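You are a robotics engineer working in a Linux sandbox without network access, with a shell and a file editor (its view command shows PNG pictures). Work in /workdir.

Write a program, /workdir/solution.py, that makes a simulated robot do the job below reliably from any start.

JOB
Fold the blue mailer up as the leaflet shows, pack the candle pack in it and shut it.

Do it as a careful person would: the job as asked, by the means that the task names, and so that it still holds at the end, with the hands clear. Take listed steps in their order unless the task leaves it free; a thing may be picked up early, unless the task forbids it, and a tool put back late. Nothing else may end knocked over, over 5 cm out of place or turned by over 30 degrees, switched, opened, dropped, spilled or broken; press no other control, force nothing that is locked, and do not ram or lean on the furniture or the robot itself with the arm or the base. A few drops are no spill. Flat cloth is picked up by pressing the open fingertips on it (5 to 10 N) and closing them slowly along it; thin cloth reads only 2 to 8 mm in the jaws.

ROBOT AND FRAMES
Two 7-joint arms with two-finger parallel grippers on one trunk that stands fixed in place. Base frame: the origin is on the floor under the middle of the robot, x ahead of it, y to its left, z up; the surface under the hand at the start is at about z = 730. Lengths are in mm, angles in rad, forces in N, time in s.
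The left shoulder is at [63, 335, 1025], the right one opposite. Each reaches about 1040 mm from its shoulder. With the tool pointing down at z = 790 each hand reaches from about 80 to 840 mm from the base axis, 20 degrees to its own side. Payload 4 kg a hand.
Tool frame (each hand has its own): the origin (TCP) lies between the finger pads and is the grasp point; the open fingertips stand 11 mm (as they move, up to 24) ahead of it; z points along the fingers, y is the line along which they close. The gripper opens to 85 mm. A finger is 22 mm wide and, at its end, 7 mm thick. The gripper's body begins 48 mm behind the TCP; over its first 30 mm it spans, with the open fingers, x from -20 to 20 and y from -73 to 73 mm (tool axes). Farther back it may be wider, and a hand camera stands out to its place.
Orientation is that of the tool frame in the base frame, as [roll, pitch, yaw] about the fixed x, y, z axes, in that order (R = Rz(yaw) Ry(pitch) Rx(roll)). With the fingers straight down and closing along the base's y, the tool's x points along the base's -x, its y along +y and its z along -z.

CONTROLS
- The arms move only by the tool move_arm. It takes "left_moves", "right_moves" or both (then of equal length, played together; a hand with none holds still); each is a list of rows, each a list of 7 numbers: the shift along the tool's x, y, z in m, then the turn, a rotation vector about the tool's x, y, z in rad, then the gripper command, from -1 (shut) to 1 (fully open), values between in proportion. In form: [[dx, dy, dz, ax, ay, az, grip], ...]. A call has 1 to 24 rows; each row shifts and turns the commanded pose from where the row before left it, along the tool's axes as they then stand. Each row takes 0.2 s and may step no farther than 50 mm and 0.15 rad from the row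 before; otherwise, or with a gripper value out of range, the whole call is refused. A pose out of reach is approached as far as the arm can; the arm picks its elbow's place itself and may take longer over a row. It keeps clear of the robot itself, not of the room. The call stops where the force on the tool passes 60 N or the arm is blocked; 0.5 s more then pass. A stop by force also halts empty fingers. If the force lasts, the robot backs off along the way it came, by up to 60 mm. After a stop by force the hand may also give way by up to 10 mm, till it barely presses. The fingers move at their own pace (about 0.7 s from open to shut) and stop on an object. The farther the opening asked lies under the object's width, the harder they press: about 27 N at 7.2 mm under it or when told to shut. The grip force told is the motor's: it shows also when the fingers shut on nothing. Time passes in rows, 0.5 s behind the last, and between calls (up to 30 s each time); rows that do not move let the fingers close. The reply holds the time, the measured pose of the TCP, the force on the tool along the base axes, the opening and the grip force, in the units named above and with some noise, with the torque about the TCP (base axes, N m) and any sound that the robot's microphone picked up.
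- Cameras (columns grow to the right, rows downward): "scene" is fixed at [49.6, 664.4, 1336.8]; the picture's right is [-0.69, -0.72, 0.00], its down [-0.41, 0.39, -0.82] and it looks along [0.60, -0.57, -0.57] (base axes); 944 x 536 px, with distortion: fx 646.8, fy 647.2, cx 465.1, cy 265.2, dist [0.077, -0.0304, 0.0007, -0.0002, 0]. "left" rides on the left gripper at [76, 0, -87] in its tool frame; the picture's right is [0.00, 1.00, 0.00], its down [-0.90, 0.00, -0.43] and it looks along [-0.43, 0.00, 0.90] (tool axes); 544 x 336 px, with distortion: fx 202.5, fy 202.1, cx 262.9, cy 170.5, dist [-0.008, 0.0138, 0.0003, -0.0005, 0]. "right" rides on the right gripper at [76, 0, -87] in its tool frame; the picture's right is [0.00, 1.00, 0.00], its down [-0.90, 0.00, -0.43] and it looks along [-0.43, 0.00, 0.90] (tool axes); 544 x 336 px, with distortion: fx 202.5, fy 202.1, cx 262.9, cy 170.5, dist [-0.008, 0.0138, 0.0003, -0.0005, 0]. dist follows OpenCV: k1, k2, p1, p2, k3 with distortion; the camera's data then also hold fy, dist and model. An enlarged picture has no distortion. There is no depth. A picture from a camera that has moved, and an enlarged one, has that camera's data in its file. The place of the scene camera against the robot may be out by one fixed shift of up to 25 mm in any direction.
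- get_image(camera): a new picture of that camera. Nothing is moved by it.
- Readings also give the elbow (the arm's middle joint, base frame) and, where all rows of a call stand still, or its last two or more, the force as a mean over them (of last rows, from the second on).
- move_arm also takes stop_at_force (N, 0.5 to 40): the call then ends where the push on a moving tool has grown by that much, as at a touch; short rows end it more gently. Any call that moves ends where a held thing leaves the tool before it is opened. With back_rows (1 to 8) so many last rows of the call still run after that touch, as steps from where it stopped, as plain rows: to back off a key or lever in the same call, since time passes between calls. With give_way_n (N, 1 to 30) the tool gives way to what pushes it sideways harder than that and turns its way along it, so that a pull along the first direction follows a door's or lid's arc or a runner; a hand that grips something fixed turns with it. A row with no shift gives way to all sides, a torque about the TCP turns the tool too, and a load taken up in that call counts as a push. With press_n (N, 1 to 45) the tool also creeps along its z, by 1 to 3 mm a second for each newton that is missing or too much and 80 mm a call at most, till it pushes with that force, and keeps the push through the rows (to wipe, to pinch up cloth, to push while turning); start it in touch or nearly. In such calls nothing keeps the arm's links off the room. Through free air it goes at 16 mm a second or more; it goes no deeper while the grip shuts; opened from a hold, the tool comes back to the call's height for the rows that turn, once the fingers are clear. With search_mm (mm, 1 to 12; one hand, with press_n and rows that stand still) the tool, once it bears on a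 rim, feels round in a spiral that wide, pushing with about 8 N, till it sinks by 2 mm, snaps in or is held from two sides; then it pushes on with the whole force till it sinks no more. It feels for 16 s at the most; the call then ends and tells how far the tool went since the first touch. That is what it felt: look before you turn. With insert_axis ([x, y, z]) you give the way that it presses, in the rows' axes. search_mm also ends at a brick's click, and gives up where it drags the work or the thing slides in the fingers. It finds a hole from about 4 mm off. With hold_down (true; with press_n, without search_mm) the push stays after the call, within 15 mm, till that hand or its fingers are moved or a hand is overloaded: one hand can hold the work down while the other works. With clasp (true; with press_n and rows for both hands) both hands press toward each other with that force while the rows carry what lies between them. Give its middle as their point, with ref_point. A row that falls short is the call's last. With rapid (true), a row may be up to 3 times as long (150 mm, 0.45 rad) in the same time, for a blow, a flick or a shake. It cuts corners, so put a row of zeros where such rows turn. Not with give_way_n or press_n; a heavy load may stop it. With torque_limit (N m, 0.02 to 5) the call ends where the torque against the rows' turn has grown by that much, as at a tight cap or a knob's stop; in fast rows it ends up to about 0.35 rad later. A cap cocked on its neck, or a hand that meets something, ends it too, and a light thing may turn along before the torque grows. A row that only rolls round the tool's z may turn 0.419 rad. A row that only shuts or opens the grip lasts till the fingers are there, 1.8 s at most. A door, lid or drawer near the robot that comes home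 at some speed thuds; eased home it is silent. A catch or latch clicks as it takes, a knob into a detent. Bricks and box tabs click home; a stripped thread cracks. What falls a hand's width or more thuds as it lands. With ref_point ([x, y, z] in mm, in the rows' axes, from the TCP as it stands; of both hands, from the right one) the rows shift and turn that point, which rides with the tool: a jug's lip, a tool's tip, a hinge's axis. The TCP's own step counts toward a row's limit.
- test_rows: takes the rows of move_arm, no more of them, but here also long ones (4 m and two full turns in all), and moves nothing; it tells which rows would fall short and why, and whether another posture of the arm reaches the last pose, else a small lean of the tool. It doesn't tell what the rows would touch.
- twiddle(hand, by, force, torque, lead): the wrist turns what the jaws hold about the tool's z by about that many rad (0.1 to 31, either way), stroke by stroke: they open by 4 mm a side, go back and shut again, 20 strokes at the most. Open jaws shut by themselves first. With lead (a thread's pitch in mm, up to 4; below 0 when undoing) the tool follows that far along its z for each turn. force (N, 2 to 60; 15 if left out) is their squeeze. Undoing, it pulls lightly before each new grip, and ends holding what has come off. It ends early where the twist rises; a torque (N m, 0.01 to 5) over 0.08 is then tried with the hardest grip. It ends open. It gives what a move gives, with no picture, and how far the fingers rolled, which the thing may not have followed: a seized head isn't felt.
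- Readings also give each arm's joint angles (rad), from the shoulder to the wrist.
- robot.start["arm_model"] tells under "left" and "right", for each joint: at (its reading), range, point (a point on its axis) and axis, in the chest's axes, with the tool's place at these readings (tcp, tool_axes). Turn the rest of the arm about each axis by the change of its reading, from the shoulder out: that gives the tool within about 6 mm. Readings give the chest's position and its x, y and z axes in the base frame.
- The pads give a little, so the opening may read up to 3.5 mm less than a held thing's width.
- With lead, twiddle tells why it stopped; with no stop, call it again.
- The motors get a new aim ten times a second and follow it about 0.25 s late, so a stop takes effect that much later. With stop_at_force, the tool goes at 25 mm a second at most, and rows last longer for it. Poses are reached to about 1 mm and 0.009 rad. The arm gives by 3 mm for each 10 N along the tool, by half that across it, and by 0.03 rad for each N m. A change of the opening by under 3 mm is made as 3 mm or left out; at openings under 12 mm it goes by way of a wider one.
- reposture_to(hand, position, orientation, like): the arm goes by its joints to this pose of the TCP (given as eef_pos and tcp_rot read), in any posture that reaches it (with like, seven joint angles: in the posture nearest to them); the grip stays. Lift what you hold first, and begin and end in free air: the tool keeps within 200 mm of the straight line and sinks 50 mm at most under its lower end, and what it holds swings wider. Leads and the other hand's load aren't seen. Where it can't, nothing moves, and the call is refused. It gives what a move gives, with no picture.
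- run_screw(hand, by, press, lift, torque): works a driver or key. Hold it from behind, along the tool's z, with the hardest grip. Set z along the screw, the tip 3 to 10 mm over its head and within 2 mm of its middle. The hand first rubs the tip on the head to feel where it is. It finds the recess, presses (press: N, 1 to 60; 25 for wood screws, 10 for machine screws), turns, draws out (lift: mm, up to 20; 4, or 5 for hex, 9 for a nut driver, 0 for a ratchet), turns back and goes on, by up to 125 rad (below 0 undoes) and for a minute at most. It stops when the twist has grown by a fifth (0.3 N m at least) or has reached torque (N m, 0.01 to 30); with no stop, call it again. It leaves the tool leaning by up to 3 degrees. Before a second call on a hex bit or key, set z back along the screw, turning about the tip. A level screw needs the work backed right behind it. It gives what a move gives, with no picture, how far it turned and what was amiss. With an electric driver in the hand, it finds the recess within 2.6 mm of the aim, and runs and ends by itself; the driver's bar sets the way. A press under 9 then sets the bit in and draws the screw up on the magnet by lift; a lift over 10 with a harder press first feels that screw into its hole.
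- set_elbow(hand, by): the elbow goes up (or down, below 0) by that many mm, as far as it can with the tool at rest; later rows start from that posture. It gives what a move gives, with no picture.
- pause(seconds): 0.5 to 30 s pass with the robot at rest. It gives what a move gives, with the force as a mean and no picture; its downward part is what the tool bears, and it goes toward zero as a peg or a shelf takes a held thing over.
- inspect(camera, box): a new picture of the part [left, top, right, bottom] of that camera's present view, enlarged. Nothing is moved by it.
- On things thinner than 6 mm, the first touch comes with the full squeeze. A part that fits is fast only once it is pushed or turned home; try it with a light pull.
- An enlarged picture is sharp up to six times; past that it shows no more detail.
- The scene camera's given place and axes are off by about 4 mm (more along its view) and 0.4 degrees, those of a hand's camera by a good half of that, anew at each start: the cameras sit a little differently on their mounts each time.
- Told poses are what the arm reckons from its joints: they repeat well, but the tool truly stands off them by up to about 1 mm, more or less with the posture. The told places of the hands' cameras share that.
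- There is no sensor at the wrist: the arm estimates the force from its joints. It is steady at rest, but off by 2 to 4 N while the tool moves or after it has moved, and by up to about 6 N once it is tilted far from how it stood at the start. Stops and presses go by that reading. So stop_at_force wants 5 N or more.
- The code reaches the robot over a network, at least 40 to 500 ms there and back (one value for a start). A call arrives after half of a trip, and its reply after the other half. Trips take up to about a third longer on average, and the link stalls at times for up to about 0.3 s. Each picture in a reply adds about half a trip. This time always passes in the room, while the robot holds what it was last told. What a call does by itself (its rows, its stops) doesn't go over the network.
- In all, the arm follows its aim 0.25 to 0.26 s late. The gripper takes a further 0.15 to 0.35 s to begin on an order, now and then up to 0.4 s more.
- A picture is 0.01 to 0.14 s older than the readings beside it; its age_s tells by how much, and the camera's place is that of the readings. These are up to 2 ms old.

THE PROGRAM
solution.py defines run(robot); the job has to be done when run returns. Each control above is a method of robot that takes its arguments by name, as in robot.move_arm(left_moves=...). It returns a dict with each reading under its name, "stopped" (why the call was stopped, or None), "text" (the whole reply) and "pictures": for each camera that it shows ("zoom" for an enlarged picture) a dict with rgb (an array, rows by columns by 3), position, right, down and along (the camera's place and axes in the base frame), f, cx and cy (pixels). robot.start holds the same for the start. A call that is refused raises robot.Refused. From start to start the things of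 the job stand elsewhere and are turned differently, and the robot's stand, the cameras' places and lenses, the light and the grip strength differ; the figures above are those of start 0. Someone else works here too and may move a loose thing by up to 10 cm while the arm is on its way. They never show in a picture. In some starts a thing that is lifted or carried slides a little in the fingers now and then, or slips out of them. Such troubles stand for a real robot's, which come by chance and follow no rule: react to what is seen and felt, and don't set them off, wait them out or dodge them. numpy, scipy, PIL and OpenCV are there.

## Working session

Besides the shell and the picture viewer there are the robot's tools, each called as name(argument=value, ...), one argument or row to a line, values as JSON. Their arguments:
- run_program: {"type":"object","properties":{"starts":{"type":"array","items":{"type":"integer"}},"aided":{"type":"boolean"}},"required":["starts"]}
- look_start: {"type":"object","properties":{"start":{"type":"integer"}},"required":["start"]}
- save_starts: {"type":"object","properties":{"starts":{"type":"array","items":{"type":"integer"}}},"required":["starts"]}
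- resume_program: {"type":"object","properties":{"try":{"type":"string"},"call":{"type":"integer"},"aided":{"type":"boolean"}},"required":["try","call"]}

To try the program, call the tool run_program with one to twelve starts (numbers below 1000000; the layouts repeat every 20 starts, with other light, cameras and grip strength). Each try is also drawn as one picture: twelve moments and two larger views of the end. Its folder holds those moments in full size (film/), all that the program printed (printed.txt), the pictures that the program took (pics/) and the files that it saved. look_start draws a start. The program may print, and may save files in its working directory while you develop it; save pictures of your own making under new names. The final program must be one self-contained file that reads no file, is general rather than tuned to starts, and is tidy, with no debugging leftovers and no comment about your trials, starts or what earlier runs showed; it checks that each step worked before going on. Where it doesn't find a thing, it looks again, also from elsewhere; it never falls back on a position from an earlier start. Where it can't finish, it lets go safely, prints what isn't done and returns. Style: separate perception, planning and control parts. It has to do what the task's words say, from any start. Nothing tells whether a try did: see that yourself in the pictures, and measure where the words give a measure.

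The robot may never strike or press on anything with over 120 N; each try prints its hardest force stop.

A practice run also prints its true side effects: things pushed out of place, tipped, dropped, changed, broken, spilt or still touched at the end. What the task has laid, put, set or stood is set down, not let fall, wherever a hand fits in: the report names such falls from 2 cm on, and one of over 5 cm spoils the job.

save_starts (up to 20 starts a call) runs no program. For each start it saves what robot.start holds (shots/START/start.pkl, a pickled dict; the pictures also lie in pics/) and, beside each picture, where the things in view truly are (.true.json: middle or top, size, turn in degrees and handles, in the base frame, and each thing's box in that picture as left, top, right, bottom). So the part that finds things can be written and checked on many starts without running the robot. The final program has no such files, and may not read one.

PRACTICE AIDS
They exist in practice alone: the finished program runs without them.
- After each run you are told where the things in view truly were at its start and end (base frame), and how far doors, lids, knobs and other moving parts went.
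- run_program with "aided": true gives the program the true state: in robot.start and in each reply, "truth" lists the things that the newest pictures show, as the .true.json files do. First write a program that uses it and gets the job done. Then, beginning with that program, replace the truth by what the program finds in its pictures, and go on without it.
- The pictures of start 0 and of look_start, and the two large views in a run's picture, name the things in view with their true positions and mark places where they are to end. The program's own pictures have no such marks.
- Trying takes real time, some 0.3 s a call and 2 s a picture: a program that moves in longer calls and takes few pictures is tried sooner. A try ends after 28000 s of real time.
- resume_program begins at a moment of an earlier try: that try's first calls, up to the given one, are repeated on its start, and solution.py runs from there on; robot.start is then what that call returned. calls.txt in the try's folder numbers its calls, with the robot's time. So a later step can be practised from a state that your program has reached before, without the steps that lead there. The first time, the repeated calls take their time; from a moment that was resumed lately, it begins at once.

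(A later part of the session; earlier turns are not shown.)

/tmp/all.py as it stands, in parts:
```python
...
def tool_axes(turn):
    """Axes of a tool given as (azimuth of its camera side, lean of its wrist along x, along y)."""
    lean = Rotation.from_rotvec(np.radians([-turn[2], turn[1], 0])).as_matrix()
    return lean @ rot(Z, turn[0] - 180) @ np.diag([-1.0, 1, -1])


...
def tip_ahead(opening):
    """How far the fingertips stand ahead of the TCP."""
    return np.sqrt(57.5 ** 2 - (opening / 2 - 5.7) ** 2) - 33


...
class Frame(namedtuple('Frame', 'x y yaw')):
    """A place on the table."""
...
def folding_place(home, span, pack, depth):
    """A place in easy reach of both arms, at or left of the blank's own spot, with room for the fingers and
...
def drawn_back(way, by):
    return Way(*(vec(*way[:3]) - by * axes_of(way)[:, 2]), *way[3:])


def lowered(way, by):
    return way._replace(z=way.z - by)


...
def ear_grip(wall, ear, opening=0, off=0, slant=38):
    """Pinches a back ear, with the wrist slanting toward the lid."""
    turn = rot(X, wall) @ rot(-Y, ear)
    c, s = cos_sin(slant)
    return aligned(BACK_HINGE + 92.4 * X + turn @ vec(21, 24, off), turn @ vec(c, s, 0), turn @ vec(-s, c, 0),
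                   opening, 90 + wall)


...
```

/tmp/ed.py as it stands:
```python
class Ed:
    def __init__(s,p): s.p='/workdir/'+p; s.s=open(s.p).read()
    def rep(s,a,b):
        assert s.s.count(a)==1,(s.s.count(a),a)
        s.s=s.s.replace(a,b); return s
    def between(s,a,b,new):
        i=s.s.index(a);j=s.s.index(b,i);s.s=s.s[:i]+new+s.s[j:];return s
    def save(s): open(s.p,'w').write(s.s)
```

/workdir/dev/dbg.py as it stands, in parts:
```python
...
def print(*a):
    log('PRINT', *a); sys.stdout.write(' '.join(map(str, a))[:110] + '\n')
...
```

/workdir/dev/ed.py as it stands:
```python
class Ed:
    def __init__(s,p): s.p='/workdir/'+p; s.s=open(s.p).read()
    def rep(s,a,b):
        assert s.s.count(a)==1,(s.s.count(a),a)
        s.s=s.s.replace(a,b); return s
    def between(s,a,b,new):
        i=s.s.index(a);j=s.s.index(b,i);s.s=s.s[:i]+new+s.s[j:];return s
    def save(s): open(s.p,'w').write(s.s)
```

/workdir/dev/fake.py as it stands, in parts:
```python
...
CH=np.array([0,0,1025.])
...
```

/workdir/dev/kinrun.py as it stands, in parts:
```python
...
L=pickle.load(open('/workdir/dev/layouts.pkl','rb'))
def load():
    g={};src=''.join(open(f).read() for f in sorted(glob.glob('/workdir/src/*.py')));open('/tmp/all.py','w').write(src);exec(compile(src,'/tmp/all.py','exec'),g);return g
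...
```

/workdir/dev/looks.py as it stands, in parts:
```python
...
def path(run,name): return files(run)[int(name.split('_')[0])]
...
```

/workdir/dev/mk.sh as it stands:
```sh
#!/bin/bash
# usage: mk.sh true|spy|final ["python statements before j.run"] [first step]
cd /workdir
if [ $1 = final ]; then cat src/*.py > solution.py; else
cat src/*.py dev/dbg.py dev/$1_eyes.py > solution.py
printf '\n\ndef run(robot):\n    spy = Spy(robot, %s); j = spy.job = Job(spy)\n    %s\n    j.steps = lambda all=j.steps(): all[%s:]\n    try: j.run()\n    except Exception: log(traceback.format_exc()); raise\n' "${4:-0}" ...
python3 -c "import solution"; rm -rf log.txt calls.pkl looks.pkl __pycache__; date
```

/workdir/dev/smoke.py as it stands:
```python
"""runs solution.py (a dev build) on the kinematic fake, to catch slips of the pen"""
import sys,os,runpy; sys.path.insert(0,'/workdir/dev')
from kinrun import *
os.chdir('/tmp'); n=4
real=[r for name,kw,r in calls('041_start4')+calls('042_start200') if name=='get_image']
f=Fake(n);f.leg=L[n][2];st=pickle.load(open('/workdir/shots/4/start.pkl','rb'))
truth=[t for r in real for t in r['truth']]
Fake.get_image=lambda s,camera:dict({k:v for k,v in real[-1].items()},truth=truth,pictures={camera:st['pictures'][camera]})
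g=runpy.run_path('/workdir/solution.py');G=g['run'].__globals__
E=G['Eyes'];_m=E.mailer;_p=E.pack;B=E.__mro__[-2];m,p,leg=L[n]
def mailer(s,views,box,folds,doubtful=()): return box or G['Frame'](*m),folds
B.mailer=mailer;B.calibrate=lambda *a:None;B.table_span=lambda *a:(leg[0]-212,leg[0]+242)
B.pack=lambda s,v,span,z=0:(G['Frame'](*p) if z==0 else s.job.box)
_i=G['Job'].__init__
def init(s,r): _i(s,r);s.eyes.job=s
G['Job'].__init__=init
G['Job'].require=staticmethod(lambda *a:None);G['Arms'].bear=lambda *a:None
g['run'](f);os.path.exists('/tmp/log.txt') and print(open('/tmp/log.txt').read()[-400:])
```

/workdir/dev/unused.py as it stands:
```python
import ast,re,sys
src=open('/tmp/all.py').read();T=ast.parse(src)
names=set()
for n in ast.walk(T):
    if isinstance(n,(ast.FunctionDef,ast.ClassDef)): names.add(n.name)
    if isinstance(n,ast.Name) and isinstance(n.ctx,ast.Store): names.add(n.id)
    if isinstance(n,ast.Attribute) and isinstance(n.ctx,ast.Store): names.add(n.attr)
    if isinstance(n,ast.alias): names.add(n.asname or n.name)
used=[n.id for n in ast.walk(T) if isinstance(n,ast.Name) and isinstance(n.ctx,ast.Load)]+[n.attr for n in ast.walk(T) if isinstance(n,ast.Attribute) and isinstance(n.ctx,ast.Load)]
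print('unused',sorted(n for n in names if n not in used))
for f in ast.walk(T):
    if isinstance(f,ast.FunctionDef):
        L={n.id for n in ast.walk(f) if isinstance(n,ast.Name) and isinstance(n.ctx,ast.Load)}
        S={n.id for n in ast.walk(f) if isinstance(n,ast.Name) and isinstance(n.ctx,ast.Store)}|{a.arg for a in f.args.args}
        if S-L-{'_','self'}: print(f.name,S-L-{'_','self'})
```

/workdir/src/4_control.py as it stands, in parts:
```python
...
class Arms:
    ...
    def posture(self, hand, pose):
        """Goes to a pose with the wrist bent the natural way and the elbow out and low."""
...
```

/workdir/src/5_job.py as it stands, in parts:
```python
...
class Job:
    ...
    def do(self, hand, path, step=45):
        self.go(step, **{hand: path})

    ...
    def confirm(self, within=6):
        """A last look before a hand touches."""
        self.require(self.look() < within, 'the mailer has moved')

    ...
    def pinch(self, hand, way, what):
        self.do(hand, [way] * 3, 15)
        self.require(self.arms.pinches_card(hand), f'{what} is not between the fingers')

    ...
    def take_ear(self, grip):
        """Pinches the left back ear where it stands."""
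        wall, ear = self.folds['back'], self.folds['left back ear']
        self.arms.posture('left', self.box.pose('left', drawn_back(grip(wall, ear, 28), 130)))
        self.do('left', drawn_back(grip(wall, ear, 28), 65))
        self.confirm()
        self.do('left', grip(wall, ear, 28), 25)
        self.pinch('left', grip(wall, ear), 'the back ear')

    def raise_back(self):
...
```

```bash
cd /workdir && cut -c1-200 runs/058_start41011/log.txt | sed -n 14,70p; grep -l REFUSED runs/04[5-9]_*/log.txt runs/05*/log.txt | head -20; grep -h REFUSED runs/04[5-9]_*/log.txt runs/05*/log.txt | cut -c1-330 | head
```

```text
[19] find_pack:1023  t=50 R(345,-105,190) F(-1,1,2) q[-44,76,-105,94,57,79,36,1130] 
[20] find_pack:1023 set_ t=51 R(346,-105,190) F(-1,-0,2) q[-45,70,-97,94,50,72,41,1173] 
   pack find_pack:1024 [ 549.  -100.1   -3.2] clear err[ 0.  -0.1 -0.2]
[22] slide_blank:1112  t=53 L(194,86,190) F(-1,1,0) q[-71,78,-111,108,49,85,46,1118] 
[23] slide_blank:1112  t=55 R(163,-136,190) F(0,-0,1) q[-35,59,-95,115,52,52,14,1250] 
[24] slide_blank:1112 set_ t=57 R(163,-137,190) F(-1,-0,1) q[-32,70,-106,115,64,65,3,1173] 
   look slide_blank:1113 [432.4 142.3 -58.1] moved [ 0.1  1.1 -0. ] q0.95 0.3s err[ 0.5 -0.  -0.1] 
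[27] stand_ear_up:1141 repo t=66 L(113,80,152) F(1,0,1) q[-43,59,-94,111,60,80,-99,1248] 
[28] stand_ear_up:1141 set_ t=68 L(113,80,152) F(-1,1,-0) q[-38,76,-112,111,70,102,-110,1130] 
[29] stand_ear_up:1142  t=70 L(112,80,62) F(-1,2,0) w85.0 q[-39,83,-99,117,81,92,-111,1080] R(30,25,52) F(-0,-2,1) q[20,63,-59,110,116,59,-70,1223] 
   look stand_ear_up:1143 [432.2 142.  -58.1] moved [ 0.2 -0.3 -0. ] q0.89 0.2s err[ 0.7 -0.3 -0.1] 
[32] stand_ear_up:1144  t=72 R(29,27,8) F(2,-6,23) q[22,68,-56,111,124,61,-76,1187] -> bm=(0,1,1|0,0)
   look stand_ear_up:1145 [432.9 142.6 -58. ] moved [-0.2  0.9  0.1] q0.90 0.2s err[ 0.6 -0.3  0. ] 
[35] stand_ear_up:1146  t=75 L(102,81,2) F(7,1,7) w85.0 q[-37,89,-92,117,89,90,-112,1036] 
[36] stand_ear_up:1147  t=79 L(107,80,3) F(1,1,1) w85.0 q[-38,89,-93,118,89,89,-112,1036] -> lbe=12
[37] stand_ear_up:1148  t=82 L(54,80,39) F(0,1,-0) w85.0 q[-30,86,-96,111,85,91,-113,1063] -> bm=(0,1,1|-0,0) lbe=85
[38] stand_ear_up:1149  t=83 L(53,81,23) F(1,1,0) w85.0 q[-31,92,-96,96,76,94,-98,1020] -> lbe=87
[39] stand_ear_up:1150  t=85 L(92,81,22) F(-1,3,3) w3.1 q[-36,90,-98,101,74,95,-98,1028] -> lbe=90
[40] slide_blank:1123  t=87 L(98,70,30) F(-0,4,-1) w3.1 q[-39,88,-98,136,102,91,-123,1045] -> bm=(0,0,1|-0,0) bw=25 lbe=75
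[41] slide_blank:1124  t=90 R(163,-137,190) F(-1,1,1) q[-33,67,-103,115,61,61,6,1197] -> bm=(0,-2,2|-0,0)
[42] slide_blank:1126  t=93 L(58,167,30) F(-1,0,2) w3.1 q[-59,106,-105,111,90,72,-27,912] -> bm=(-18,51,2|-38,0) bw=36 fw=1 lbe=57
[43] slide_blank:1130 set_ t=94 L(104,64,30) F(0,1,3) w3.1 q[-62,95,-92,111,82,56,-25,996] -> bm=(-3,-3,1|-1,0) bw=37
[44] slide_blank:1131  t=96 L(104,67,30) F(-0,-1,1) w24.1 q[-58,92,-91,107,78,60,-26,1017] -> bm=(0,-11,6|1,4) bw=16 lbe=52
[45] slide_blank:1132  t=98 L(160,40,120) F(-0,3,0) w24.1 q[-65,85,-101,105,65,69,-19,1068] -> bm=(0,-12,2|1,0) lbe=47
[46] slide_blank:1133 repo t=102 L(207,-48,190) F(0,2,0) w24.1 q[-67,84,-116,98,55,96,49,1071] 
[47] slide_blank:1133 set_ t=104 L(207,-49,190) F(-1,1,-0) w24.1 q[-71,76,-105,98,48,87,56,1134] 
[48] slide_blank:1133  t=105 R(212,-12,191) F(-0,-2,1) q[-26,67,-99,106,62,61,8,1194] 
   look slide_blank:1134 [458.2 182.5 -93.7] moved [  0.4 -11.8   1.3] q0.88 3.0s back=16 lbe=47 err[0.1 0.5 0. ] 
REFUSED reposture_to it found no way there; nothing moved
[51] take_ear:1155  t=114 L(177,134,118) F(0,1,-0) w24.1 q[-21,79,-39,20,8,118,26,1112] 
[52] take_ear:1156  t=115 L(142,104,71) F(-0,1,2) w28.0 q[-24,75,-39,42,8,102,24,1136] 
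   look take_ear:1157 [458.  182.4 -93.6] moved [ 0.  -0.3  0. ] q0.88 0.3s err[0.1 0.3 0. ] 
[55] take_ear:1158  t=117 L(106,75,23) F(0,1,1) w28.0 q[-25,75,-39,56,8,89,23,1140] 
[56] take_ear:1159  t=119 L(107,76,23) F(0,1,0) w3.1 q[-25,75,-39,55,7,89,23,1139] 
[57] raise_back:1164  t=121 L(105,56,32) F(-1,3,2) w3.1 q[-45,54,-47,110,17,25,30,1274] -> bm=(0,0,2|1,1) bw=55 lbe=54
[58] raise_back:1165 set_ t=123 L(105,56,32) F(0,1,1) w3.1 q[-52,63,-61,109,44,32,5,1222] -> bm=(-1,-1,2|-0,0)
[59] raise_back:1166  t=128 L(112,44,24) F(-1,2,2) w3.1 q[-73,105,-89,107,65,54,110,926] -> bm=(0,-1,2|-0,1) bw=135 lbe=-16
[60] raise_back:1167  t=130 L(111,41,26) F(-0,5,6) w5.3 q[-74,104,-89,115,76,50,116,932] -> bm=(0,-1,3|-0,2) bw=144 fw=2 lbe=-26
[61] raise_back:1170 paus t=160 -> bm=(1,-3,7|-1,3) bw=148 fw=1 lbe=-31 lfe=3 low=3
[62] raise_back:1171  t=164 L(112,52,26) F(0,3,1) w3.1 q[-67,96,-83,98,49,55,71,990] -> bm=(3,2,8|2,3) bw=92 lbe=8 lfe=2 liw=1 low=2 lwt=1
[63] raise_back:1172  t=165 L(113,52,25) F(0,3,2) w30.0 q[-67,96,-83,98,49,55,71,989] -> bm=(2,3,1|2,0) bw=88 lbe=6 lfe=1 low=1
[64] raise_back:1173  t=167 L(210,-30,191) F(-1,1,1) q[-72,67,-95,97,39,80,69,1194] -> rbe=-14
   look raise_back:1174 [461.2 179.4 -91.7] moved [2.8 3.4 1.9] q0.89 3.6s back=88 lbe=6 rbe=-13 err[0.2 0.4 0.1] 
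PRINT The mailer is folded, packed and shut.
runs/045_start215/log.txt
runs/046_start11019/log.txt
runs/047_start11019/log.txt
runs/058_start41011/log.txt
REFUSED reposture_to it found no way there; nothing moved
REFUSED reposture_to it found no way there; nothing moved
REFUSED reposture_to it found no way there; nothing moved
REFUSED reposture_to it found no way there; nothing moved
REFUSED reposture_to it found no way there; nothing moved
REFUSED reposture_to it found no way there; nothing moved
REFUSED reposture_to it found no way there; nothing moved
REFUSED reposture_to it found no way there; nothing moved
REFUSED reposture_to it found no way there; nothing moved
REFUSED reposture_to it found no way there; nothing moved
```

```bash
cd /workdir && cat > /tmp/r1.py <<'E'
import sys; sys.path.insert(0,'/workdir/dev')
from kinrun import *
g=load();globals().update({k:v for k,v in g.items() if not k.startswith('__') and k not in('load','step','L')})
def reach(box,way):
    pose=box.pose('left',way);ax=tool_axes(pose.turn)
    tcp=pose.tip-ax[:,2]*tip_ahead(way.opening)
    return tcp,ax
# shoulder-wrist distance from the fake's model
q=np.radians([-21,79,-39,20,8,118,26]);x,R,J,P=fkj('left',q);P=P*1000+CH;x=x*1000+CH
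print(P.round(0),x,np.linalg.norm(P[5]-x),np.linalg.norm(P[5]-P[1]),np.linalg.norm(P[3]-P[1])+np.linalg.norm(P[5]-P[3]))
d=np.linalg.norm(P[5]-x);S=P[1]
for n in range(20):
    m,p,leg=L[n];span=(leg[0]-212,leg[0]+242);box=folding_place(Frame(*m),span,Frame(*p),200)
    out=[]
    for f in (lambda w:drawn_back(w,130),lambda w:drawn_back(w,65),lambda w:lowered(drawn_back(w,90),-30),lambda w:drawn_back(w,130)._replace(lean=30),lambda w:drawn_back(w,130)._replace(lean=w.lean-15)):
        way=f(ear_grip(16,47,28));tcp,ax=reach(box,way);out.append(np.linalg.norm(tcp-d*ax[:,2]-S))
    print(n,np.array(box),np.array(out))
print(ear_grip(16,47,28),ear_grip(20,54,28),ear_grip(60,20,28),ear_grip(72,5,28))
E
python3 /tmp/r1.py
```

```text
[[  60.  330.  897.]
 [  58.  335. 1025.]
 [ 249.  415. 1065.]
 [ 442.  484. 1109.]
 [ 649.  510. 1096.]
 [ 753.  526. 1088.]
 [ 677.  438.  967.]] [612. 365. 864.] 309.50012701178093 723.6348786227703 735.2210644821527
0 [490. 125. -90.] [725. 689. 705. 684. 680.]
1 [450. 117. -90.] [685. 648. 664. 644. 640.]
2 [490.  -9. -90.] [711. 680. 694. 678. 675.]
3 [500. 128. -85.] [710. 675. 690. 670. 666.]
4 [490. 100. -90.] [721. 685. 701. 681. 677.]
5 [480.  63. -95.] [733. 697. 713. 693. 689.]
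6 [480. 103. -95.] [737. 700. 716. 695. 690.]
7 [490. 178. -90.] [738. 699. 716. 694. 689.]
8 [470. 166. -95.] [738. 699. 716. 693. 688.]
9 [470. 173. -90.] [717. 679. 695. 673. 669.]
10 [490.  47. -90.] [714. 681. 695. 677. 674.]
11 [460. 173. -95.] [730. 690. 707. 684. 679.]
12 [480. 157. -90.] [723. 685. 701. 680. 675.]
13 [490. 143. -90.] [729. 692. 708. 687. 682.]
14 [450.  54. -90.] [675. 641. 656. 638. 635.]
15 [490. 124. -90.] [725. 689. 704. 684. 680.]
16 [480. 165. -90.] [725. 687. 703. 681. 677.]
17 [490. 119. -90.] [724. 688. 704. 683. 679.]
18 [450. 167. -95.] [719. 680. 696. 673. 669.]
19 [440. 204. -95.] [719. 678. 695. 671. 666.]
Way(u=np.float64(106.72196556131247), y=np.float64(75.33692429241272), z=np.float64(22.878764830141414), azimuth=np.float64(110.64968633842369), lean=np.float64(43.64014998195955), toward=np.float64(38.855614928101154), opening=28) Way(u=np.float64(104.74349029814194), y=np.float64(73.24192062311235), z=np.float64(25.673256733611236), azimuth=np.float64(108.12331532938356), lean=np.float64(35.939625589978455), toward=np.float64(37.89331661228818), opening=28) Way(u=np.float64(112.13354503650407), y=np.float64(62.2798392127535), z=np.float64(25.87582119574605), azimuth=np.float64(146.5910905894791), lean=np.float64(48.09201703350051), toward=np.float64(5.739292330332722), opening=28) Way(u=np.float64(113.32008865992667), y=np.float64(62.17571708647195), z=np.float64(24.890941110078042), azimuth=np.float64(166.25754895333588), lean=np.float64(52.64497692324971), toward=np.float64(9.042566807867543), opening=28)
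```

```bash
cd /workdir && cp -r src old/src6 && cd dev && python3 - <<'E'
from ed import Ed
Ed('src/5_job.py').rep("""        wall, ear = self.folds['back'], self.folds['left back ear']
        self.arms.posture('left', self.box.pose('left', drawn_back(grip(wall, ear, 28), 130)))
        self.do('left', drawn_back(grip(wall, ear, 28), 65))
        self.confirm()
        self.do('left', grip(wall, ear, 28), 25)
        self.pinch('left', grip(wall, ear), 'the back ear')
""","""        near = grip(self.folds['back'], self.folds['left back ear'], 28)
        self.arms.posture('left', self.box.pose('left', drawn_back(near, 130)._replace(lean=0.7 * near.lean)))
        self.do('left', drawn_back(near, 65))
        self.confirm()
        self.do('left', near, 25)
        self.pinch('left', near._replace(opening=0), 'the back ear')
""").save()
E
cd .. && cat dev/scan.py | head -40; time python3 dev/scan.py
```

```text
import sys; sys.path.insert(0,'/workdir/dev')
from kinrun import *
import collections, multiprocessing as mp, io, contextlib
def one(n):
    g={};exec(compile(open('/tmp/all.py').read(),'/tmp/all.py','exec'),g)
    f,j=make(g,n)
    with contextlib.redirect_stdout(io.StringIO()): j.run()
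    return n,faults(f),f.t,f.post
if __name__=='__main__':
    load(); N=list(map(int,sys.argv[1:])) or range(20)
    with mp.Pool(2) as p: R=p.map(one,N)
    A=collections.defaultdict(list)
    for n,F,t,_ in R:
        for k,v in F.items(): A[k].append(f'{n}:{v:.0f}')
    for k,v in sorted(A.items(),key=lambda t:int(t[0][0].split(':')[1])): print(*k,' '.join(v))
    print('t',R[0][2]);Q=np.vstack([r[3] for r in R]);print('postures',len(Q)/len(R),np.median(Q,0),Q.min(0),Q.max(0))
unfold:886 l towel 5:55 12:25 14:11 18:30
survey:1102 l q6+ 19:1
slide_blank:1117 l towel 3:5
slide_blank:1123 l q4+ 1:0 3:4 6:4 14:0 18:4 19:3
slide_blank:1123 l q6+ 3:1
slide_blank:1126 l q2 19:0
stand_ear_up:1144 r elzR 5:2
take_ear:1156 l leaf 18:11
take_ear:1158 l leaf 1:0 14:0 18:12
take_ear:1159 l leaf 1:0 14:0 18:12
turn_ears:1213 r elzR 1:2 8:8 9:5 11:11 12:2 16:2 18:13 19:18
turn_ears:1213 l leaf 1:18 14:1
turn_ears:1213 l q6+ 8:0
turn_ears:1213 r leaf 14:1
turn_ears:1214 r leg 0:10 2:0 7:8
turn_ears:1214 r elzR 0:5 1:4 3:3 4:3 6:2 7:6 8:10 9:11 11:12 12:8 13:6 15:5 16:9 17:4 18:14 19:19
turn_ears:1214 l leaf 1:6
roll_side:1234 l towel 0:8 3:5 7:11 8:1 9:14 11:11 12:12 13:2 15:15 16:5 19:16
crease_side:1249 r leg 0:2
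crease_side:1250 r leg 0:6 2:5
straighten_back:1272 l towel 0:5 3:4 7:0 8:2 9:13 11:10 12:10 13:1 15:10 16:6 18:4 19:14
straighten_back:1272 l q4- 2:1
straighten_back:1275 l towel 0:8 3:5 7:11 8:1 9:14 11:11 12:12 13:2 15:15 16:5 19:16
tuck_side:1281 r leg 0:0
bring_pack:1317 r leg 2:20 8:14 12:3 13:15
bring_pack:1322 r leg 2:20 8:14 12:3 13:15
bring_pack:1322 r leaf 14:6
crease_flap:1349 r q5 0:24 1:25 2:25 3:25 4:25 5:26 6:25 7:20 8:23 9:20 10:25 11:22 12:23 13:22 14:25 15:24 16:20 17:24 18:23 19:20
crease_flap:1351 r q5 0:13 1:15 2:14 3:15 4:14 5:15 6:15 7:10 8:13 9:10 10:14 11:12 12:13 13:12 14:14 15:13 16:11 17:14 18:12 19:10
enter_wings:1411 l q4+ 7:3 9:3 11:0 13:0 16:3 18:1 19:3
meet_flap:1419 l q4+ 7:3 9:2 11:0 13:0 16:2 18:1 19:3
enter_flap:1428 r leg 0:5 7:5 12:4
enter_flap:1428 r leaf 1:10 14:10 18:10
enter_flap:1431 r leaf 1:10 14:10 18:10
t 548.2
postures 21.15 [ -45.   70. -102.   99.   52.   81.  -43.   29.] [ -79.   61. -118.   47.   36.   31. -174. -168.] [  8.  94. -58. 131. 109. 107.  76. 189.]
real	0m56.708s
user	1m42.537s
sys	0m0.549s
```

```bash
cd /workdir && cp src/5_job.py /tmp/5_new.py && cp old/src6/5_job.py src/5_job.py && python3 dev/scan.py 1 14 18 5 6 7 8 11 | head -12; cp /tmp/5_new.py src/5_job.py; cat dev/open3.py | head -40; grep -n "leaf" dev/fake.py
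```

```text
unfold:886 l towel 14:11 18:30 5:55
slide_blank:1123 l q4+ 1:0 14:0 18:4 6:4
stand_ear_up:1144 r elzR 5:2
take_ear:1156 l leaf 18:11
take_ear:1158 l leaf 1:0 14:0 18:12
take_ear:1159 l leaf 1:0 14:0 18:12
turn_ears:1213 r elzR 1:2 18:13 8:8 11:11
turn_ears:1213 l leaf 1:18 14:1
turn_ears:1213 r leaf 14:1
turn_ears:1213 l q6+ 8:0
turn_ears:1214 r elzR 1:4 18:14 6:2 7:6 8:10 11:12
turn_ears:1214 l leaf 1:6
import sys; sys.path.insert(0,'/workdir/dev')
from open1 import *
def unfolding(j):
    turn,tilt,twist=j[:3];sh=[]
    if abs(tilt)>float(sys.argv[1]):
        turn=twist=np.copysign(90,turn);sh.append((turn,tilt,twist))
    sh+=[(turn,tilt/4,twist),(-90,12,-90)]
    return [(*s,137,j[4],j[5]/8,j[6]/2) for s in sh]+[(-90,55,-90,137,40,15,0)]
unfolding=g.get('unfolding',unfolding)
if __name__=='__main__':
  worst={}
  for h in('left','right'):
    goal=work(h,g['MIDDLE_OF_REACH'].pose(h,g['HIGH_VIEW']))
    for n,q in starts().items():
        V=[q[h],*np.radians(unfolding(np.degrees(q[h]))),goal];C=[];D=[];S=[];Zs=[];Xs=[];Ys=[]
        for a,b in zip(V,V[1:]):
            Q=np.linspace(a,b,25);T=np.array([fkj(h,p)[0]*1000+CH for p in Q]);u=T[-1]-T[0]
            k=np.clip((T-T[0])@u/max(u@u,1),0,1);D.append(np.linalg.norm(T-T[0]-k[:,None]*u,axis=1).max());S.append(min(T[0,2],T[-1,2])-T[:,2].min());Zs.append(T[:,2].min());Xs.append(T[:,0].max());Ys.append(np.abs(T[:,1]).min())
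            C.append(min(towel(p,n,h) for p in Q))
        c0=towel(V[0],n,h);bad=min(C)<min(c0,15)-3 or max(D)>170 or max(S)>35 or min(Zs)<900 or max(Xs)>620
        if bad or (h=='right' and (q[h][1]<0 or q[h][5]<0)) or 'all' in sys.argv: print(h[0],n,np.degrees(q[h]),'start %.0f'%c0,np.array(C),'dev',np.array(D),'sink',np.array(S),'z %.0f x %.0f'%(min(Zs),max(Xs)))
        worst.setdefault(h,[]).append((min(C[1:]),max(D),max(S),min(Zs),max(Xs)))
    w=np.array(worst[h]);print(h,w.min(0),w.max(0))
34:        t=np.clip((C[:,0]-lx-242)*.454+(C[:,2]-730)*.891,0,304);leaf=(np.hypot(C[:,0]-lx-242-t*.454,C[:,2]-730-t*.891)*np.sign(lx+242+t*.454-C[:,0]+1e3*(t==304))-r).min()
35:        return leg,leaf
```

```bash
cd /workdir && cat dev/open1.py | head -40; python3 dev/open3.py 0 | tail -40
```

```text
"""clearance of the opening move from the towel, for every saved start posture"""
import sys,glob; sys.path.insert(0,'/workdir/dev')
from kinrun import *
g=load()
def starts():
    out={}
    for f in glob.glob('/workdir/shots/*/start.pkl'):
        n=int(f.split('/')[-2]); s=pickle.load(open(f,'rb')); out[n]={h:np.array(s[h+'_joint angles']) for h in('left','right')}
    return dict(sorted(out.items(),key=lambda t:(t[0]%20,t[0])))
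def body(h,q):
    x,R,_,P=fkj(h,q);x=x*1000+CH;P=P*1000+CH
    return np.vstack([np.linspace(P[1],P[3],14),np.linspace(P[3],P[5],11),np.linspace(P[5],x-90*R[:,2],8)])
def towel(q,n,h='left'):
    lx,ly=L[n%20][2];C=body(h,q)
    lo,hi=np.array([lx-135-15,ly+624,1345]),np.array([lx-135+15,ly+811,2000])
    d=np.maximum(lo-C,C-hi); return (np.where((d>0).any(1),np.linalg.norm(np.maximum(d,0),axis=1),d.max(1))-46).min()
def solve(h,pose,like):
    R=g['tool_axes'](pose.turn);p=(pose.tip-R[:,2]*g['tip_ahead'](pose.opening)-CH)/1000
    def f(q):
        x,B,_,_=fkj(h,q);return np.r_[1000*(x-p),300*logrot(B@R.T),.5*(q-like)]
    return least_squares(f,like).x
def work(h,pose): return solve(h,pose,np.radians([-42,74,-105,104,57,79,g['SIGN'][h]*pose.turn[0]-60]))
if __name__=='__main__':
    goal=work('left',g['MIDDLE_OF_REACH'].pose('left',g['HIGH_VIEW']));print(np.degrees(goal))
    for n,q in starts().items():
        q0=q['left'];c=[towel(q0+(goal-q0)*k,n) for k in np.linspace(0,1,40)]
        print(n,n%20,np.degrees(q0),fkj('left',q0)[0]*1000+CH,'start %.0f min %.0f'%(c[0],min(c)),'<<<' if min(c)<0 else '','| R',np.degrees(q['right'][:3]) if q['right'][1]<.15 or q['right'][2]>0 else '')
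l 321 [ -58.    8.  -14.  107.    2.   65. -137.] start -16 [-16.  62.  90.] dev [13. 32.  8.] sink [ 0. 26.  0.] z 879 x 420
l 322 [ 28.  32. -16.  80.   9.  69. 135.] start 14 [14. 61. 62. 77. 70.] dev [58.  1. 62.  6.  8.] sink [30.  0.  0.  0.  0.] z 893 x 468
l 342 [ 44.  21.  -1.  88.   0.  71. 135.] start 76 [76. 61. 62. 77. 70.] dev [33. 14. 62.  8.  8.] sink [0. 0. 0. 0. 0.] z 899 x 423
l 402 [ 46.  23.  -1.  85.   0.  72. 133.] start 81 [81. 61. 62. 77. 70.] dev [37. 13. 62.  8.  8.] sink [0. 0. 0. 0. 0.] z 899 x 422
l 422 [ 43.  20.  -3.  85.   1.  76. 134.] start 73 [73. 61. 62. 77. 70.] dev [35. 14. 61.  8.  8.] sink [0. 0. 0. 0. 0.] z 898 x 420
l 5 [  6.  19. -21. 105.   8.  57. 149.] start -35 [-35.  61.  62.  77.  70.] dev [33.  8. 65.  5.  8.] sink [25.  0.  0.  0.  0.] z 899 x 440
l 14 [ -45.   22.   -8.   79.    3.   79. -143.] start 9 [ 9. 58. 96.] dev [36.  9.  8.] sink [0. 5. 0.] z 900 x 425
l 354 [ -43.   22.   -5.   76.    2.   82. -142.] start 6 [ 6. 58. 96.] dev [40. 11.  8.] sink [0. 7. 0.] z 898 x 423
l 374 [ -45.    5.   -5.  100.    0.   74. -141.] start -3 [-5. 59. 96.] dev [15. 32.  8.] sink [ 0. 25.  0.] z 880 x 420
l 16 [-146.  -51.  -75.   85.  -51.  104. -118.] start 55 [54. 78. 70.] dev [47. 30.  8.] sink [0. 0. 0.] z 894 x 489
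l 356 [-143.  -54.  -76.   90.  127. -102.   61.] start 73 [73. 78. 70.] dev [ 40. 127.   8.] sink [0. 0. 0.] z 894 x 487
l 17 [-126.  -50.  -76.   80.  -51.  108. -142.] start 97 [78. 77. 70.] dev [45. 32.  8.] sink [0. 0. 0.] z 892 x 494
l 18 [ -55.   24.   -4.   87.    2.   69. -128.] start -9 [-10.  63.  88.] dev [39. 10.  8.] sink [0. 9. 0.] z 896 x 420
l 418 [-128.  -48.  -74.   92.  -47.  101. -130.] start 108 [106.  41.  88.] dev [31. 27.  8.] sink [0. 0. 0.] z 898 x 454
left [ 24.  10.   0. 879. 420.] [ 92. 127.  30. 905. 598.]
r 362 [  -1.   34.   36.   78.  -20.   75. -142.] start 555 [555. 618. 510.] dev [79. 20. 10.] sink [64.  0.  0.] z 890 x 541
r 124 [  1.  33. -39.  72.  21.  81. 141.] start 418 [384. 472. 563. 563. 549.] dev [87.  2. 59.  6. 10.] sink [37.  0.  0.  0.  0.] z 901 x 527
r 307 [ 10.  36. -32.  67.  19.  82. 140.] start 507 [483. 622. 720. 720. 684.] dev [87.  1. 59.  5. 10.] sink [40.  0.  0.  0.  0.] z 903 x 536
r 308 [ 11.  35. -28.  70.  16.  79. 142.] start 499 [476. 541. 648. 648. 643.] dev [77.  0. 60.  5. 10.] sink [38.  0.  0.  0.  0.] z 900 x 535
r 9 [  4.  34. -35.  76.  19.  75. 142.] start 509 [487. 561. 659. 659. 639.] dev [81.  1. 60.  5. 10.] sink [53.  0.  0.  0.  0.] z 888 x 529
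r 41011 [ 12.  36. -29.  70.  17.  78. 141.] start 471 [454. 555. 659. 659. 639.] dev [81.  1. 60.  5. 10.] sink [50.  0.  0.  0.  0.] z 894 x 536
r 313 [  0.  32. -35.  78.  19.  75. 144.] start 498 [469. 505. 599. 599. 598.] dev [76.  2. 60.  5. 10.] sink [41.  0.  0.  0.  0.] z 894 x 522
r 35 [  4.  36. -37.  77.  22.  74. 139.] start 442 [427. 530. 624. 624. 593.] dev [89.  1. 60.  6. 10.] sink [76.  0.  0.  0.  0.] z 875 x 530
r 95 [  9.  36. -30.  75.  18.  73. 141.] start 430 [419. 531. 624. 624. 593.] dev [80.  1. 61.  5. 10.] sink [66.  0.  0.  0.  0.] z 881 x 534
r 316 [ 36.  17.  -9.  87.   3.  77. 135.] start 355 [355. 521. 599. 599. 598.] dev [33. 16. 61.  8. 10.] sink [0. 0. 0. 0. 0.] z 899 x 420
r 338 [  7.  37. -34.  75.  20.  74. 139.] start 481 [450. 468. 589. 589. 606.] dev [85.  2. 61.  6. 10.] sink [71.  0.  0.  0.  0.] z 879 x 534
r 398 [ 19.  28. -22.  86.  11.  68. 137.] start 413 [412. 503. 589. 589. 606.] dev [52.  7. 63.  5. 10.] sink [21.  0.  0.  0.  0.] z 896 x 455
r 418 [ 11.  36. -32.  67.  19.  82. 140.] start 462 [432. 470. 589. 589. 606.] dev [87.  1. 59.  5. 10.] sink [41.  0.  0.  0.  0.] z 903 x 536
right [384.  16.   0. 875. 420.] [644.  89.  76. 905. 577.]
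```

```bash
cd /workdir; dev/mk.sh spy && python3 dev/smoke.py | tail -2; dev/mk.sh final; awk 'length>120' solution.py; python3 dev/unused.py; cp solution.py old/final_b.py; wc -l solution.py; cat src/2_perception.py
```

```text
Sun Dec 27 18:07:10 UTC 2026
PRINT The mailer is folded, packed and shut.

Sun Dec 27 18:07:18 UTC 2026
unused ['_', '__init__']
1439 solution.py
# ================================================================ perception: a model of panels fitted to pictures

# A state holds x, y, yaw and height of a thing, its folds, and the errors of the two cameras' mounts.
PLACE, HEIGHT, FOLDS = slice(0, 3), 3, slice(4, -12)
MOUNT = {'left': slice(-12, -6), 'right': slice(-6, None)}
Edges = namedtuple('Edges', 'index pixel normal shift line')


def unit(vectors):
    return vectors / np.maximum(np.linalg.norm(vectors, axis=-1, keepdims=True), 1e-9)


def dot(a, b):
    return (a * b).sum(-1)


def sample(image, pixels):
    return cv2.remap(image, pixels.astype(np.float32), None, cv2.INTER_LINEAR)


class View:
    """A hand camera's picture without distortion. For each colour it has an image of its strength and one that
    holds 1 on that colour, -1 on what may lie behind it and 0 on what may hide it."""

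    def __init__(self, hand, picture):
        self.hand, self.eye = hand, np.array(picture['position'], float)
        self.axes = np.array([picture[axis] for axis in ('right', 'down', 'along')], float)
        self.focus, self.centre = vec(picture['f'], picture['fy']), vec(picture['cx'], picture['cy'])
        lens = np.vstack([np.column_stack([np.diag(self.focus), self.centre]), Z])
        rgb = cv2.undistort(picture['rgb'], lens, np.array(picture['dist'], float))
        self.rgb = cv2.GaussianBlur(rgb.astype(np.float32), (0, 0), 0.7)
        red, green, blue = np.moveaxis(self.rgb, 2, 0)
        is_blue, lit = blue - red > 0.2 * (blue + red + 20), red > 55
        is_yellow = (green - blue > np.clip(0.55 * red, 30, 62)) & (red > green) | (red - green > 0.55 * red + 15)
        is_yellow = cv2.morphologyEx(np.uint8(is_yellow), cv2.MORPH_CLOSE, np.ones((5, 5))) > 0
        self.strength = {'blue': blue - red, 'yellow': red - blue}
        self.kind = {'blue': np.where(is_blue, 1, -1.0 * (lit & ~is_yellow)).astype(np.float32),
                     'yellow': np.where(is_yellow, 1, -1.0 * (lit | is_blue)).astype(np.float32)}

    def project(self, points, states):
        mount = states[..., None, MOUNT[self.hand]]
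        local = (points - self.eye) @ self.axes.T
        local = local - mount[..., :3] - np.cross(np.radians(mount[..., 3:]), local)
        return self.focus * local[..., :2] / np.maximum(local[..., 2:], 5) + self.centre


class Model:
    """A thing of hinged flat panels with one colour. Its cut edges have another."""

    def __init__(self, panels, thickness, colour):
        self.panels, self.thickness, self.colour = panels, thickness, colour
        self.axes = np.array([np.cross(panel.outward, Z) for panel in panels.values()])
        self.bounds = np.array([[[*end(panel.outline, 0), side * thickness / 2] for panel in panels.values()]
                                for end, side in ((np.min, -1), (np.max, 1))])
        self.map = np.full((600, 600), -1, np.int32)
        points, outward, owner = [], [], []
        for index, panel in enumerate(panels.values()):
            cv2.fillPoly(self.map, [np.int32((panel.outline + 300) * 16)], index, shift=4)
            corners = np.pad(panel.outline, ((0, 0), (0, 1)))
            sense = np.sign(cv2.contourArea(np.float32(panel.outline), oriented=True))
            for a, b in zip(corners, np.roll(corners, -1, 0)):
                count = int(np.linalg.norm(b - a) // 6 + 1)
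                points += [a + (b - a) * (k + 0.5) / count for k in range(count)]
                outward += [sense * unit(np.cross(b - a, Z))] * count
                owner += [index] * count
        self.points, self.outward, self.owner = np.array(points), np.array(outward), np.array(owner)
        self.cut = self.panel_at(self.points + 1.5 * self.outward) < 0

    def state(self, place, height, folds, mounts):
        return np.r_[place, height, [folds[name] for name in self.panels], mounts].astype(float)

    def panel_at(self, points):
        column, row = np.moveaxis(np.clip(np.rint(points[..., :2]) + 300, 0, 599).astype(int), -1, 0)
        return self.map[row, column]

    def poses(self, states):
        """For each state and panel, the rotation and the shift that take it from the flat blank to the room."""
        folds = Rotation.from_rotvec((np.radians(states[:, FOLDS, None]) * self.axes).reshape(-1, 3))
        folds = folds.as_matrix().reshape(len(states), -1, 3, 3)
        poses = {None: (Rotation.from_rotvec(np.radians(states[:, 2:3]) * Z).as_matrix(),
                        states[:, [0, 1, HEIGHT]] + TABLE * Z)}
        for index, (name, panel) in enumerate(self.panels.items()):
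            turn, shift = poses[panel.parent]
            folded = turn @ folds[:, index]
            poses[name] = folded, shift + (turn - folded) @ panel.hinge
        return [np.stack(part, 1) for part in zip(*(poses[name] for name in self.panels))]

    def outlines(self, states, index=slice(None)):
        turns, shifts = self.poses(states)
        owner = self.owner[index]
        return np.einsum('snij,nj->sni', turns[:, owner], self.points[index]) + shifts[:, owner]

    def overlap(self, views, states):
        """For each state, how many pixels of the thing's colour its silhouette covers, less those of the background."""
        scores = np.zeros(len(states))
        starts = np.flatnonzero(np.diff(self.owner[::2])) + 1
        for view in views:
            kind = cv2.resize(view.kind[self.colour], None, fx=0.25, fy=0.25, interpolation=cv2.INTER_AREA)
            for first in range(0, len(states), 200):
                batch = states[first:first + 200]
                pixels = view.project(self.outlines(batch, slice(None, None, 2)), batch)
                for k, outline in enumerate(np.int32(np.clip(4 * (pixels - 1.5), -2e4, 2e4))):
                    mask = np.zeros(kind.shape, np.uint8)
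                    for polygon in np.split(outline, starts):
                        cv2.fillPoly(mask, [polygon], 1, shift=4)
                    scores[first + k] += 16 * kind[mask > 0].sum()
        return scores

    def cast(self, eye, points, turns, shifts):
        """How far the ray from the eye toward each point runs before it meets a panel, and whether it meets a face."""
        eyes = np.einsum('pij,pi->pj', turns, eye - shifts)[:, None]
        rays = unit(points - eye) @ turns + 1e-12
        reaches = (self.bounds[:, :, None] - eyes) / rays
        enter, leave = reaches.min(0), reaches.max(0).min(-1)
        reach = enter.max(-1)
        hit = self.panel_at(eyes + (reach + leave)[..., None] / 2 * rays) == np.arange(len(turns))[:, None]
        reach = np.where(hit & (reach > 0) & (reach <= leave), reach, np.inf)
        return reach.min(0), (enter[..., 2] == reach.min(0)).any(0)

    def edges(self, view, state):
        """The outline points that should show as a step from the thing's colour to the background along the normal,
        or as the thin line of a cut edge before other panels; `shift` is where on the normal."""
        (turns,), (shifts,) = self.poses(state[None])
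        turn = turns[self.owner]
        points = np.einsum('nij,nj->ni', turn, self.points) + shifts[self.owner]
        outward, face = np.einsum('nij,nj->ni', turn, self.outward), turn[..., 2]
        sight, tangent = points - view.eye, np.cross(outward, face)
        across = unit(np.cross(sight, tangent))
        pixel = view.project(points, state)
        along = view.project(points + tangent, state) - pixel
        aside = view.project(points + across, state) - pixel
        normal = unit(aside - unit(along) * dot(aside, unit(along))[:, None])
        scale = np.maximum(dot(aside, normal), 1e-3)
        half = self.thickness / 2 * np.where(self.cut, np.abs(dot(face, across)), 1)
        strip = self.cut & (dot(outward, sight) < 0)
        in_view = (pixel > 5).all(1) & (pixel < vec(*view.rgb.shape[1::-1]) - 6).all(1) & (sight @ view.axes[2] > 30)
        index = np.flatnonzero(in_view & (np.linalg.norm(along, axis=1) > 0.35 * scale))
        points, across, pixel, normal, scale, half, strip = (
            values[index] for values in (points, across, pixel, normal, scale, half, strip))

        def probe(offset):
            reach, on_face = self.cast(view.eye, points + across * offset[:, None], turns, shifts)
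            return reach - np.linalg.norm(points - view.eye, axis=1), on_face

        (before, face_before), (behind, face_behind) = (probe(side * (half + 2.5 / scale)) for side in (-1, 1))
        step = face_before & np.isinf(behind) | face_behind & np.isinf(before)
        line = strip & face_before & face_behind & (np.maximum(before, behind) > 8) & (half * scale > 0.5)
        side = np.where(face_before, 1, -1)
        hidden = probe(np.where(strip, 0, side * (half + 0.3)))[0] < -5
        hidden |= ~strip & ~probe(side * (half - 2 / scale))[1]
        shown = (step | line) & ~hidden
        shift = np.where(line, 0, np.where(strip, -1, 1) * half * scale)
        return Edges(*(values[shown] for values in (index, pixel, normal * side[:, None], shift, line)))

    def measure(self, view, edges, reach):
        """Looks for each edge within `reach` pixels along its normal. Gives how far out it lies (nan if it isn't
        there) and whether it could have been seen."""
        offsets = np.arange(-reach - 4, reach + 5)
        pixels = edges.pixel[:, None] + edges.normal[:, None] * (offsets + edges.shift[:, None])[..., None]
        strength, kind = (sample(images[self.colour], pixels) for images in (view.strength, view.kind))

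        def at(values, by):
            return values[:, 4 + by:len(offsets) - 4 + by]

        def response(by):
            step = at(strength, by - 1) - at(strength, by + 1)
            line = np.minimum(at(strength, by - 3), at(strength, by + 3)) - at(strength, by)
            return np.where(edges.line[:, None], line, step)

        low, mid, high = response(-1), response(0), response(1)
        beyond = np.where(edges.line[:, None], at(kind, 4), -np.minimum(at(kind, 3), at(kind, 4)))
        peak = (mid >= low) & (mid > high) & (mid > 10) & (at(kind, -3) > 0.5) & (beyond > 0.5)
        where = offsets[4:-4] + np.clip((high - low) / np.maximum(4 * mid - 2 * low - 2 * high, 1e-3), -0.5, 0.5)
        best = np.argmax(peak * mid / (1 + (2 * where / reach) ** 2), axis=1)
        rows = np.arange(len(best))
        clear = (np.abs(kind[:, [reach, reach + 8]]) > 0.5).all(1)
        return np.where(peak[rows, best], where[rows, best], np.nan), clear

    def fit(self, views, state, spread, reaches=(10, 6, 4, 3, 2, 2)):
        """Moves a state, whose parts are known to within `spread`, until its edges lie on those in the pictures."""
        prior = state
        for reach in reaches:
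            varied = state + 0.1 * np.eye(len(state) + 1, len(state), -1)
            slopes, misses = [np.zeros((0, len(state)))], [np.zeros(0)]
            for view in views:
                edges = self.edges(view, state)
                if len(edges.index):
                    miss = self.measure(view, edges, reach)[0]
                    found = np.isfinite(miss)
                    pixels = view.project(self.outlines(varied, edges.index[found]), varied)
                    slopes.append(dot(pixels[1:] - pixels[0], edges.normal[found]).T / 0.1)
                    misses.append(miss[found])
            slopes, misses, step = np.vstack(slopes), np.concatenate(misses), np.zeros(len(state))
            for tolerance in np.geomspace(reach, 0.3 + reach / 6, 5):
                weighted = slopes.T / (1 + ((misses - slopes @ step) / tolerance) ** 2) ** 2 / 3
                step = np.linalg.solve(weighted @ slopes + np.diag(spread ** -2.0),
                                       weighted @ misses + (prior - state) / spread ** 2)
            state = state + step
        return state

    def search(self, views, state, places):
        """The state moved to where its silhouette fits best, beginning from the best of the given places."""
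        for size in (16, 16, 8, 8, 4, 0):
            states = np.tile(state, (len(places), 1))
            states[:, PLACE] = places
            state = states[np.argmax(self.overlap(views, states))]
            places = state[PLACE] + grid(*np.outer((1, 1, 0.4), (-size, 0, size)))
        return state

    def support(self, views, state):
        """How many edge points are found, missing and hidden."""
        counts = np.zeros(3)
        for view in views:
            edges = self.edges(view, state)
            if len(edges.index):
                miss, clear = self.measure(view, edges, 3)
                counts += np.bincount(np.where(np.abs(miss) < 2.5, 0, np.where(clear, 1, 2)), minlength=3)
        return counts

    def agreement(self, views, state):
        found, missing, _ = self.support(views, state)
        return found / (found + missing + 10)

    def variants(self, state, names, step):
        """The state itself, then the same with the named folds at all angles."""
        angles = grid(*[np.arange(-30 if 'ear' in name else -3, 112, step) for name in names])
        states = np.tile(state, (1 + len(angles), 1))
        states[1:, FOLDS][:, [list(self.panels).index(name) for name in names]] = angles
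        return states

    def refold(self, views, state, name):
        """The state with one fold at another angle, if the edges in the pictures bear that out clearly better."""
        states = self.variants(state, [name], 3)
        scores = np.array([self.support(views, state) for state in states]) @ (1, -0.5, 0)
        scores[0] += 5
        return states[np.argmax(scores)]

    def reshape(self, views, state, names):
        """The state with the named folds at the angles where its silhouette fits best."""
        states = self.variants(state, names, 6)
        return states[np.argmax(self.overlap(views, states))]


class Eyes:
    """Finds the mailer, the pack and the free part of the table with the two hand cameras."""

    MOUNT_ERROR = np.tile(np.repeat((2.0, 0.25), 3), 2)
    POSE_ERROR = MOUNT_ERROR / 5

    def __init__(self, robot):
        self.robot, self.mounts = robot, np.zeros(12)
        self.card, self.candles = Model(PANELS, CARD, 'blue'), Model(pack_panels(), 0.1, 'yellow')

    def views(self, hands=HANDS):
        return [View(hand, self.robot.get_image(camera=hand)['pictures'][hand]) for hand in hands]

    def mailer(self, views, box, folds, doubtful=()):
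        """The mailer's place and folds, given what they should be; doubtful folds are tried at every angle.
        It is searched for if it isn't there, and all over the table if no place is given."""
        def fit(state):
            loose = np.where(np.abs(state[FOLDS]) < 2, 1, 5)
            return self.card.fit(views, state, np.r_[5, 5, 3, 0.3, 0.3, loose[1:], self.POSE_ERROR])

        def settle(state):
            state = fit(state)
            for name in doubtful:
                state = self.card.refold(views, state, name)
            return fit(state) if doubtful else state

        if box:
            places = np.array(box) + grid(*[np.arange(-120, 121, 24)] * 2, np.arange(-45, 46, 15))
        else:
            places = grid(np.arange(280, 641, 30), np.arange(-240, 361, 30), np.arange(-180, 180, 20))
        agreement = partial(self.card.agreement, views)
        expected = self.card.state(box or places[0], CARD / 2, folds, self.mounts)
        state = settle(expected)
        if agreement(state) < 0.76:
            state = max(state, settle(self.card.search(views, expected, places)), key=agreement)
        if len(doubtful) > 1:
            other = fit(self.card.reshape(views, state, doubtful[:2]))
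            state = other if agreement(other) > agreement(state) + 0.04 else state
        if agreement(state) < 0.6:
            raise Failed('the mailer is not in sight')
        return Frame(*state[:2], wrap(state[2])), dict(zip(PANELS, state[FOLDS] * (np.abs(state[FOLDS]) > 2)))

    def calibrate(self, views, blank):
        """Measures how the cameras sit on their mounts from views of the flat blank from several sides."""
        spread = np.r_[5, 5, 3, 0.01, [0.01] * len(PANELS), self.MOUNT_ERROR]
        state = self.card.fit(views, self.card.state(blank, CARD / 2, FLAT, np.zeros(12)), spread)
        if min(self.card.agreement([view], state) for view in views) < 0.6:
            raise Failed('the views of the blank disagree')
        self.mounts = state[-12:]

    def table_span(self, views, box):
        """The x of the table's edge and of the leaflet's foot: where the wood ends before and behind the blank."""
        xs, ys = box.x + np.arange(-260, 421, 4), box.y + np.arange(-300, 301, 10)
        points = np.stack(np.broadcast_arrays(xs, ys[:, None], TABLE), -1)
        red, _, blue = np.moveaxis([sample(view.rgb, view.project(points, self.mounts)) for view in views], -1, 0)
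        tint = (blue - red) / (blue + red + 20)
        seen = np.array([cv2.erode(mask, np.ones((3, 5))) > 0 for mask in np.uint8((red > 55) & (tint < 0.2))])
        wood = np.array([own < 0.55 * np.percentile(own[mask], 40) for own, mask in zip(tint, seen)])
        other = (seen & ~wood).sum((0, 1)) / (seen.sum((0, 1)) + 1) > 0.3
        before, behind = xs[other & (xs < box.x - 60)], xs[other & (xs > box.x + 120)]
        return before.max(initial=xs[0]), behind.min(initial=xs[-1])

    def pack(self, view, span, bottom=0):
        """The place of the pack, with its underside about that high; None unless most of its outline shows."""
        top = bottom + PACK[2]
        xs, ys = np.arange(span[0] + 20, span[1] + 80, 10), np.arange(-600, 500, 10)
        points = np.stack(np.broadcast_arrays(xs, ys[:, None], TABLE + top), -1)
        yellow = cv2.blur(sample(view.kind['yellow'], view.project(points, self.mounts)).clip(0), (5, 5))
        spots = points.reshape(-1, 3)[np.argsort(-yellow.ravel())[:120:2], :2]
        places = np.array([(*spot, yaw) for spot in spots for yaw in range(0, 180, 20)])
        folds = {**dict.fromkeys(self.candles.panels, -90), 'base': 0}
        state = self.candles.search([view], self.candles.state(places[0], top, folds, self.mounts), places)
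        held = 5 if bottom > CARD else 0.3
        state = self.candles.fit([view], state, np.r_[8, 8, 8, held, held, [0.01] * 4, self.POSE_ERROR])
        found, *others = self.candles.support([view], state)
        return Frame(*state[PLACE]) if found > max(sum(others), 25) else None
```

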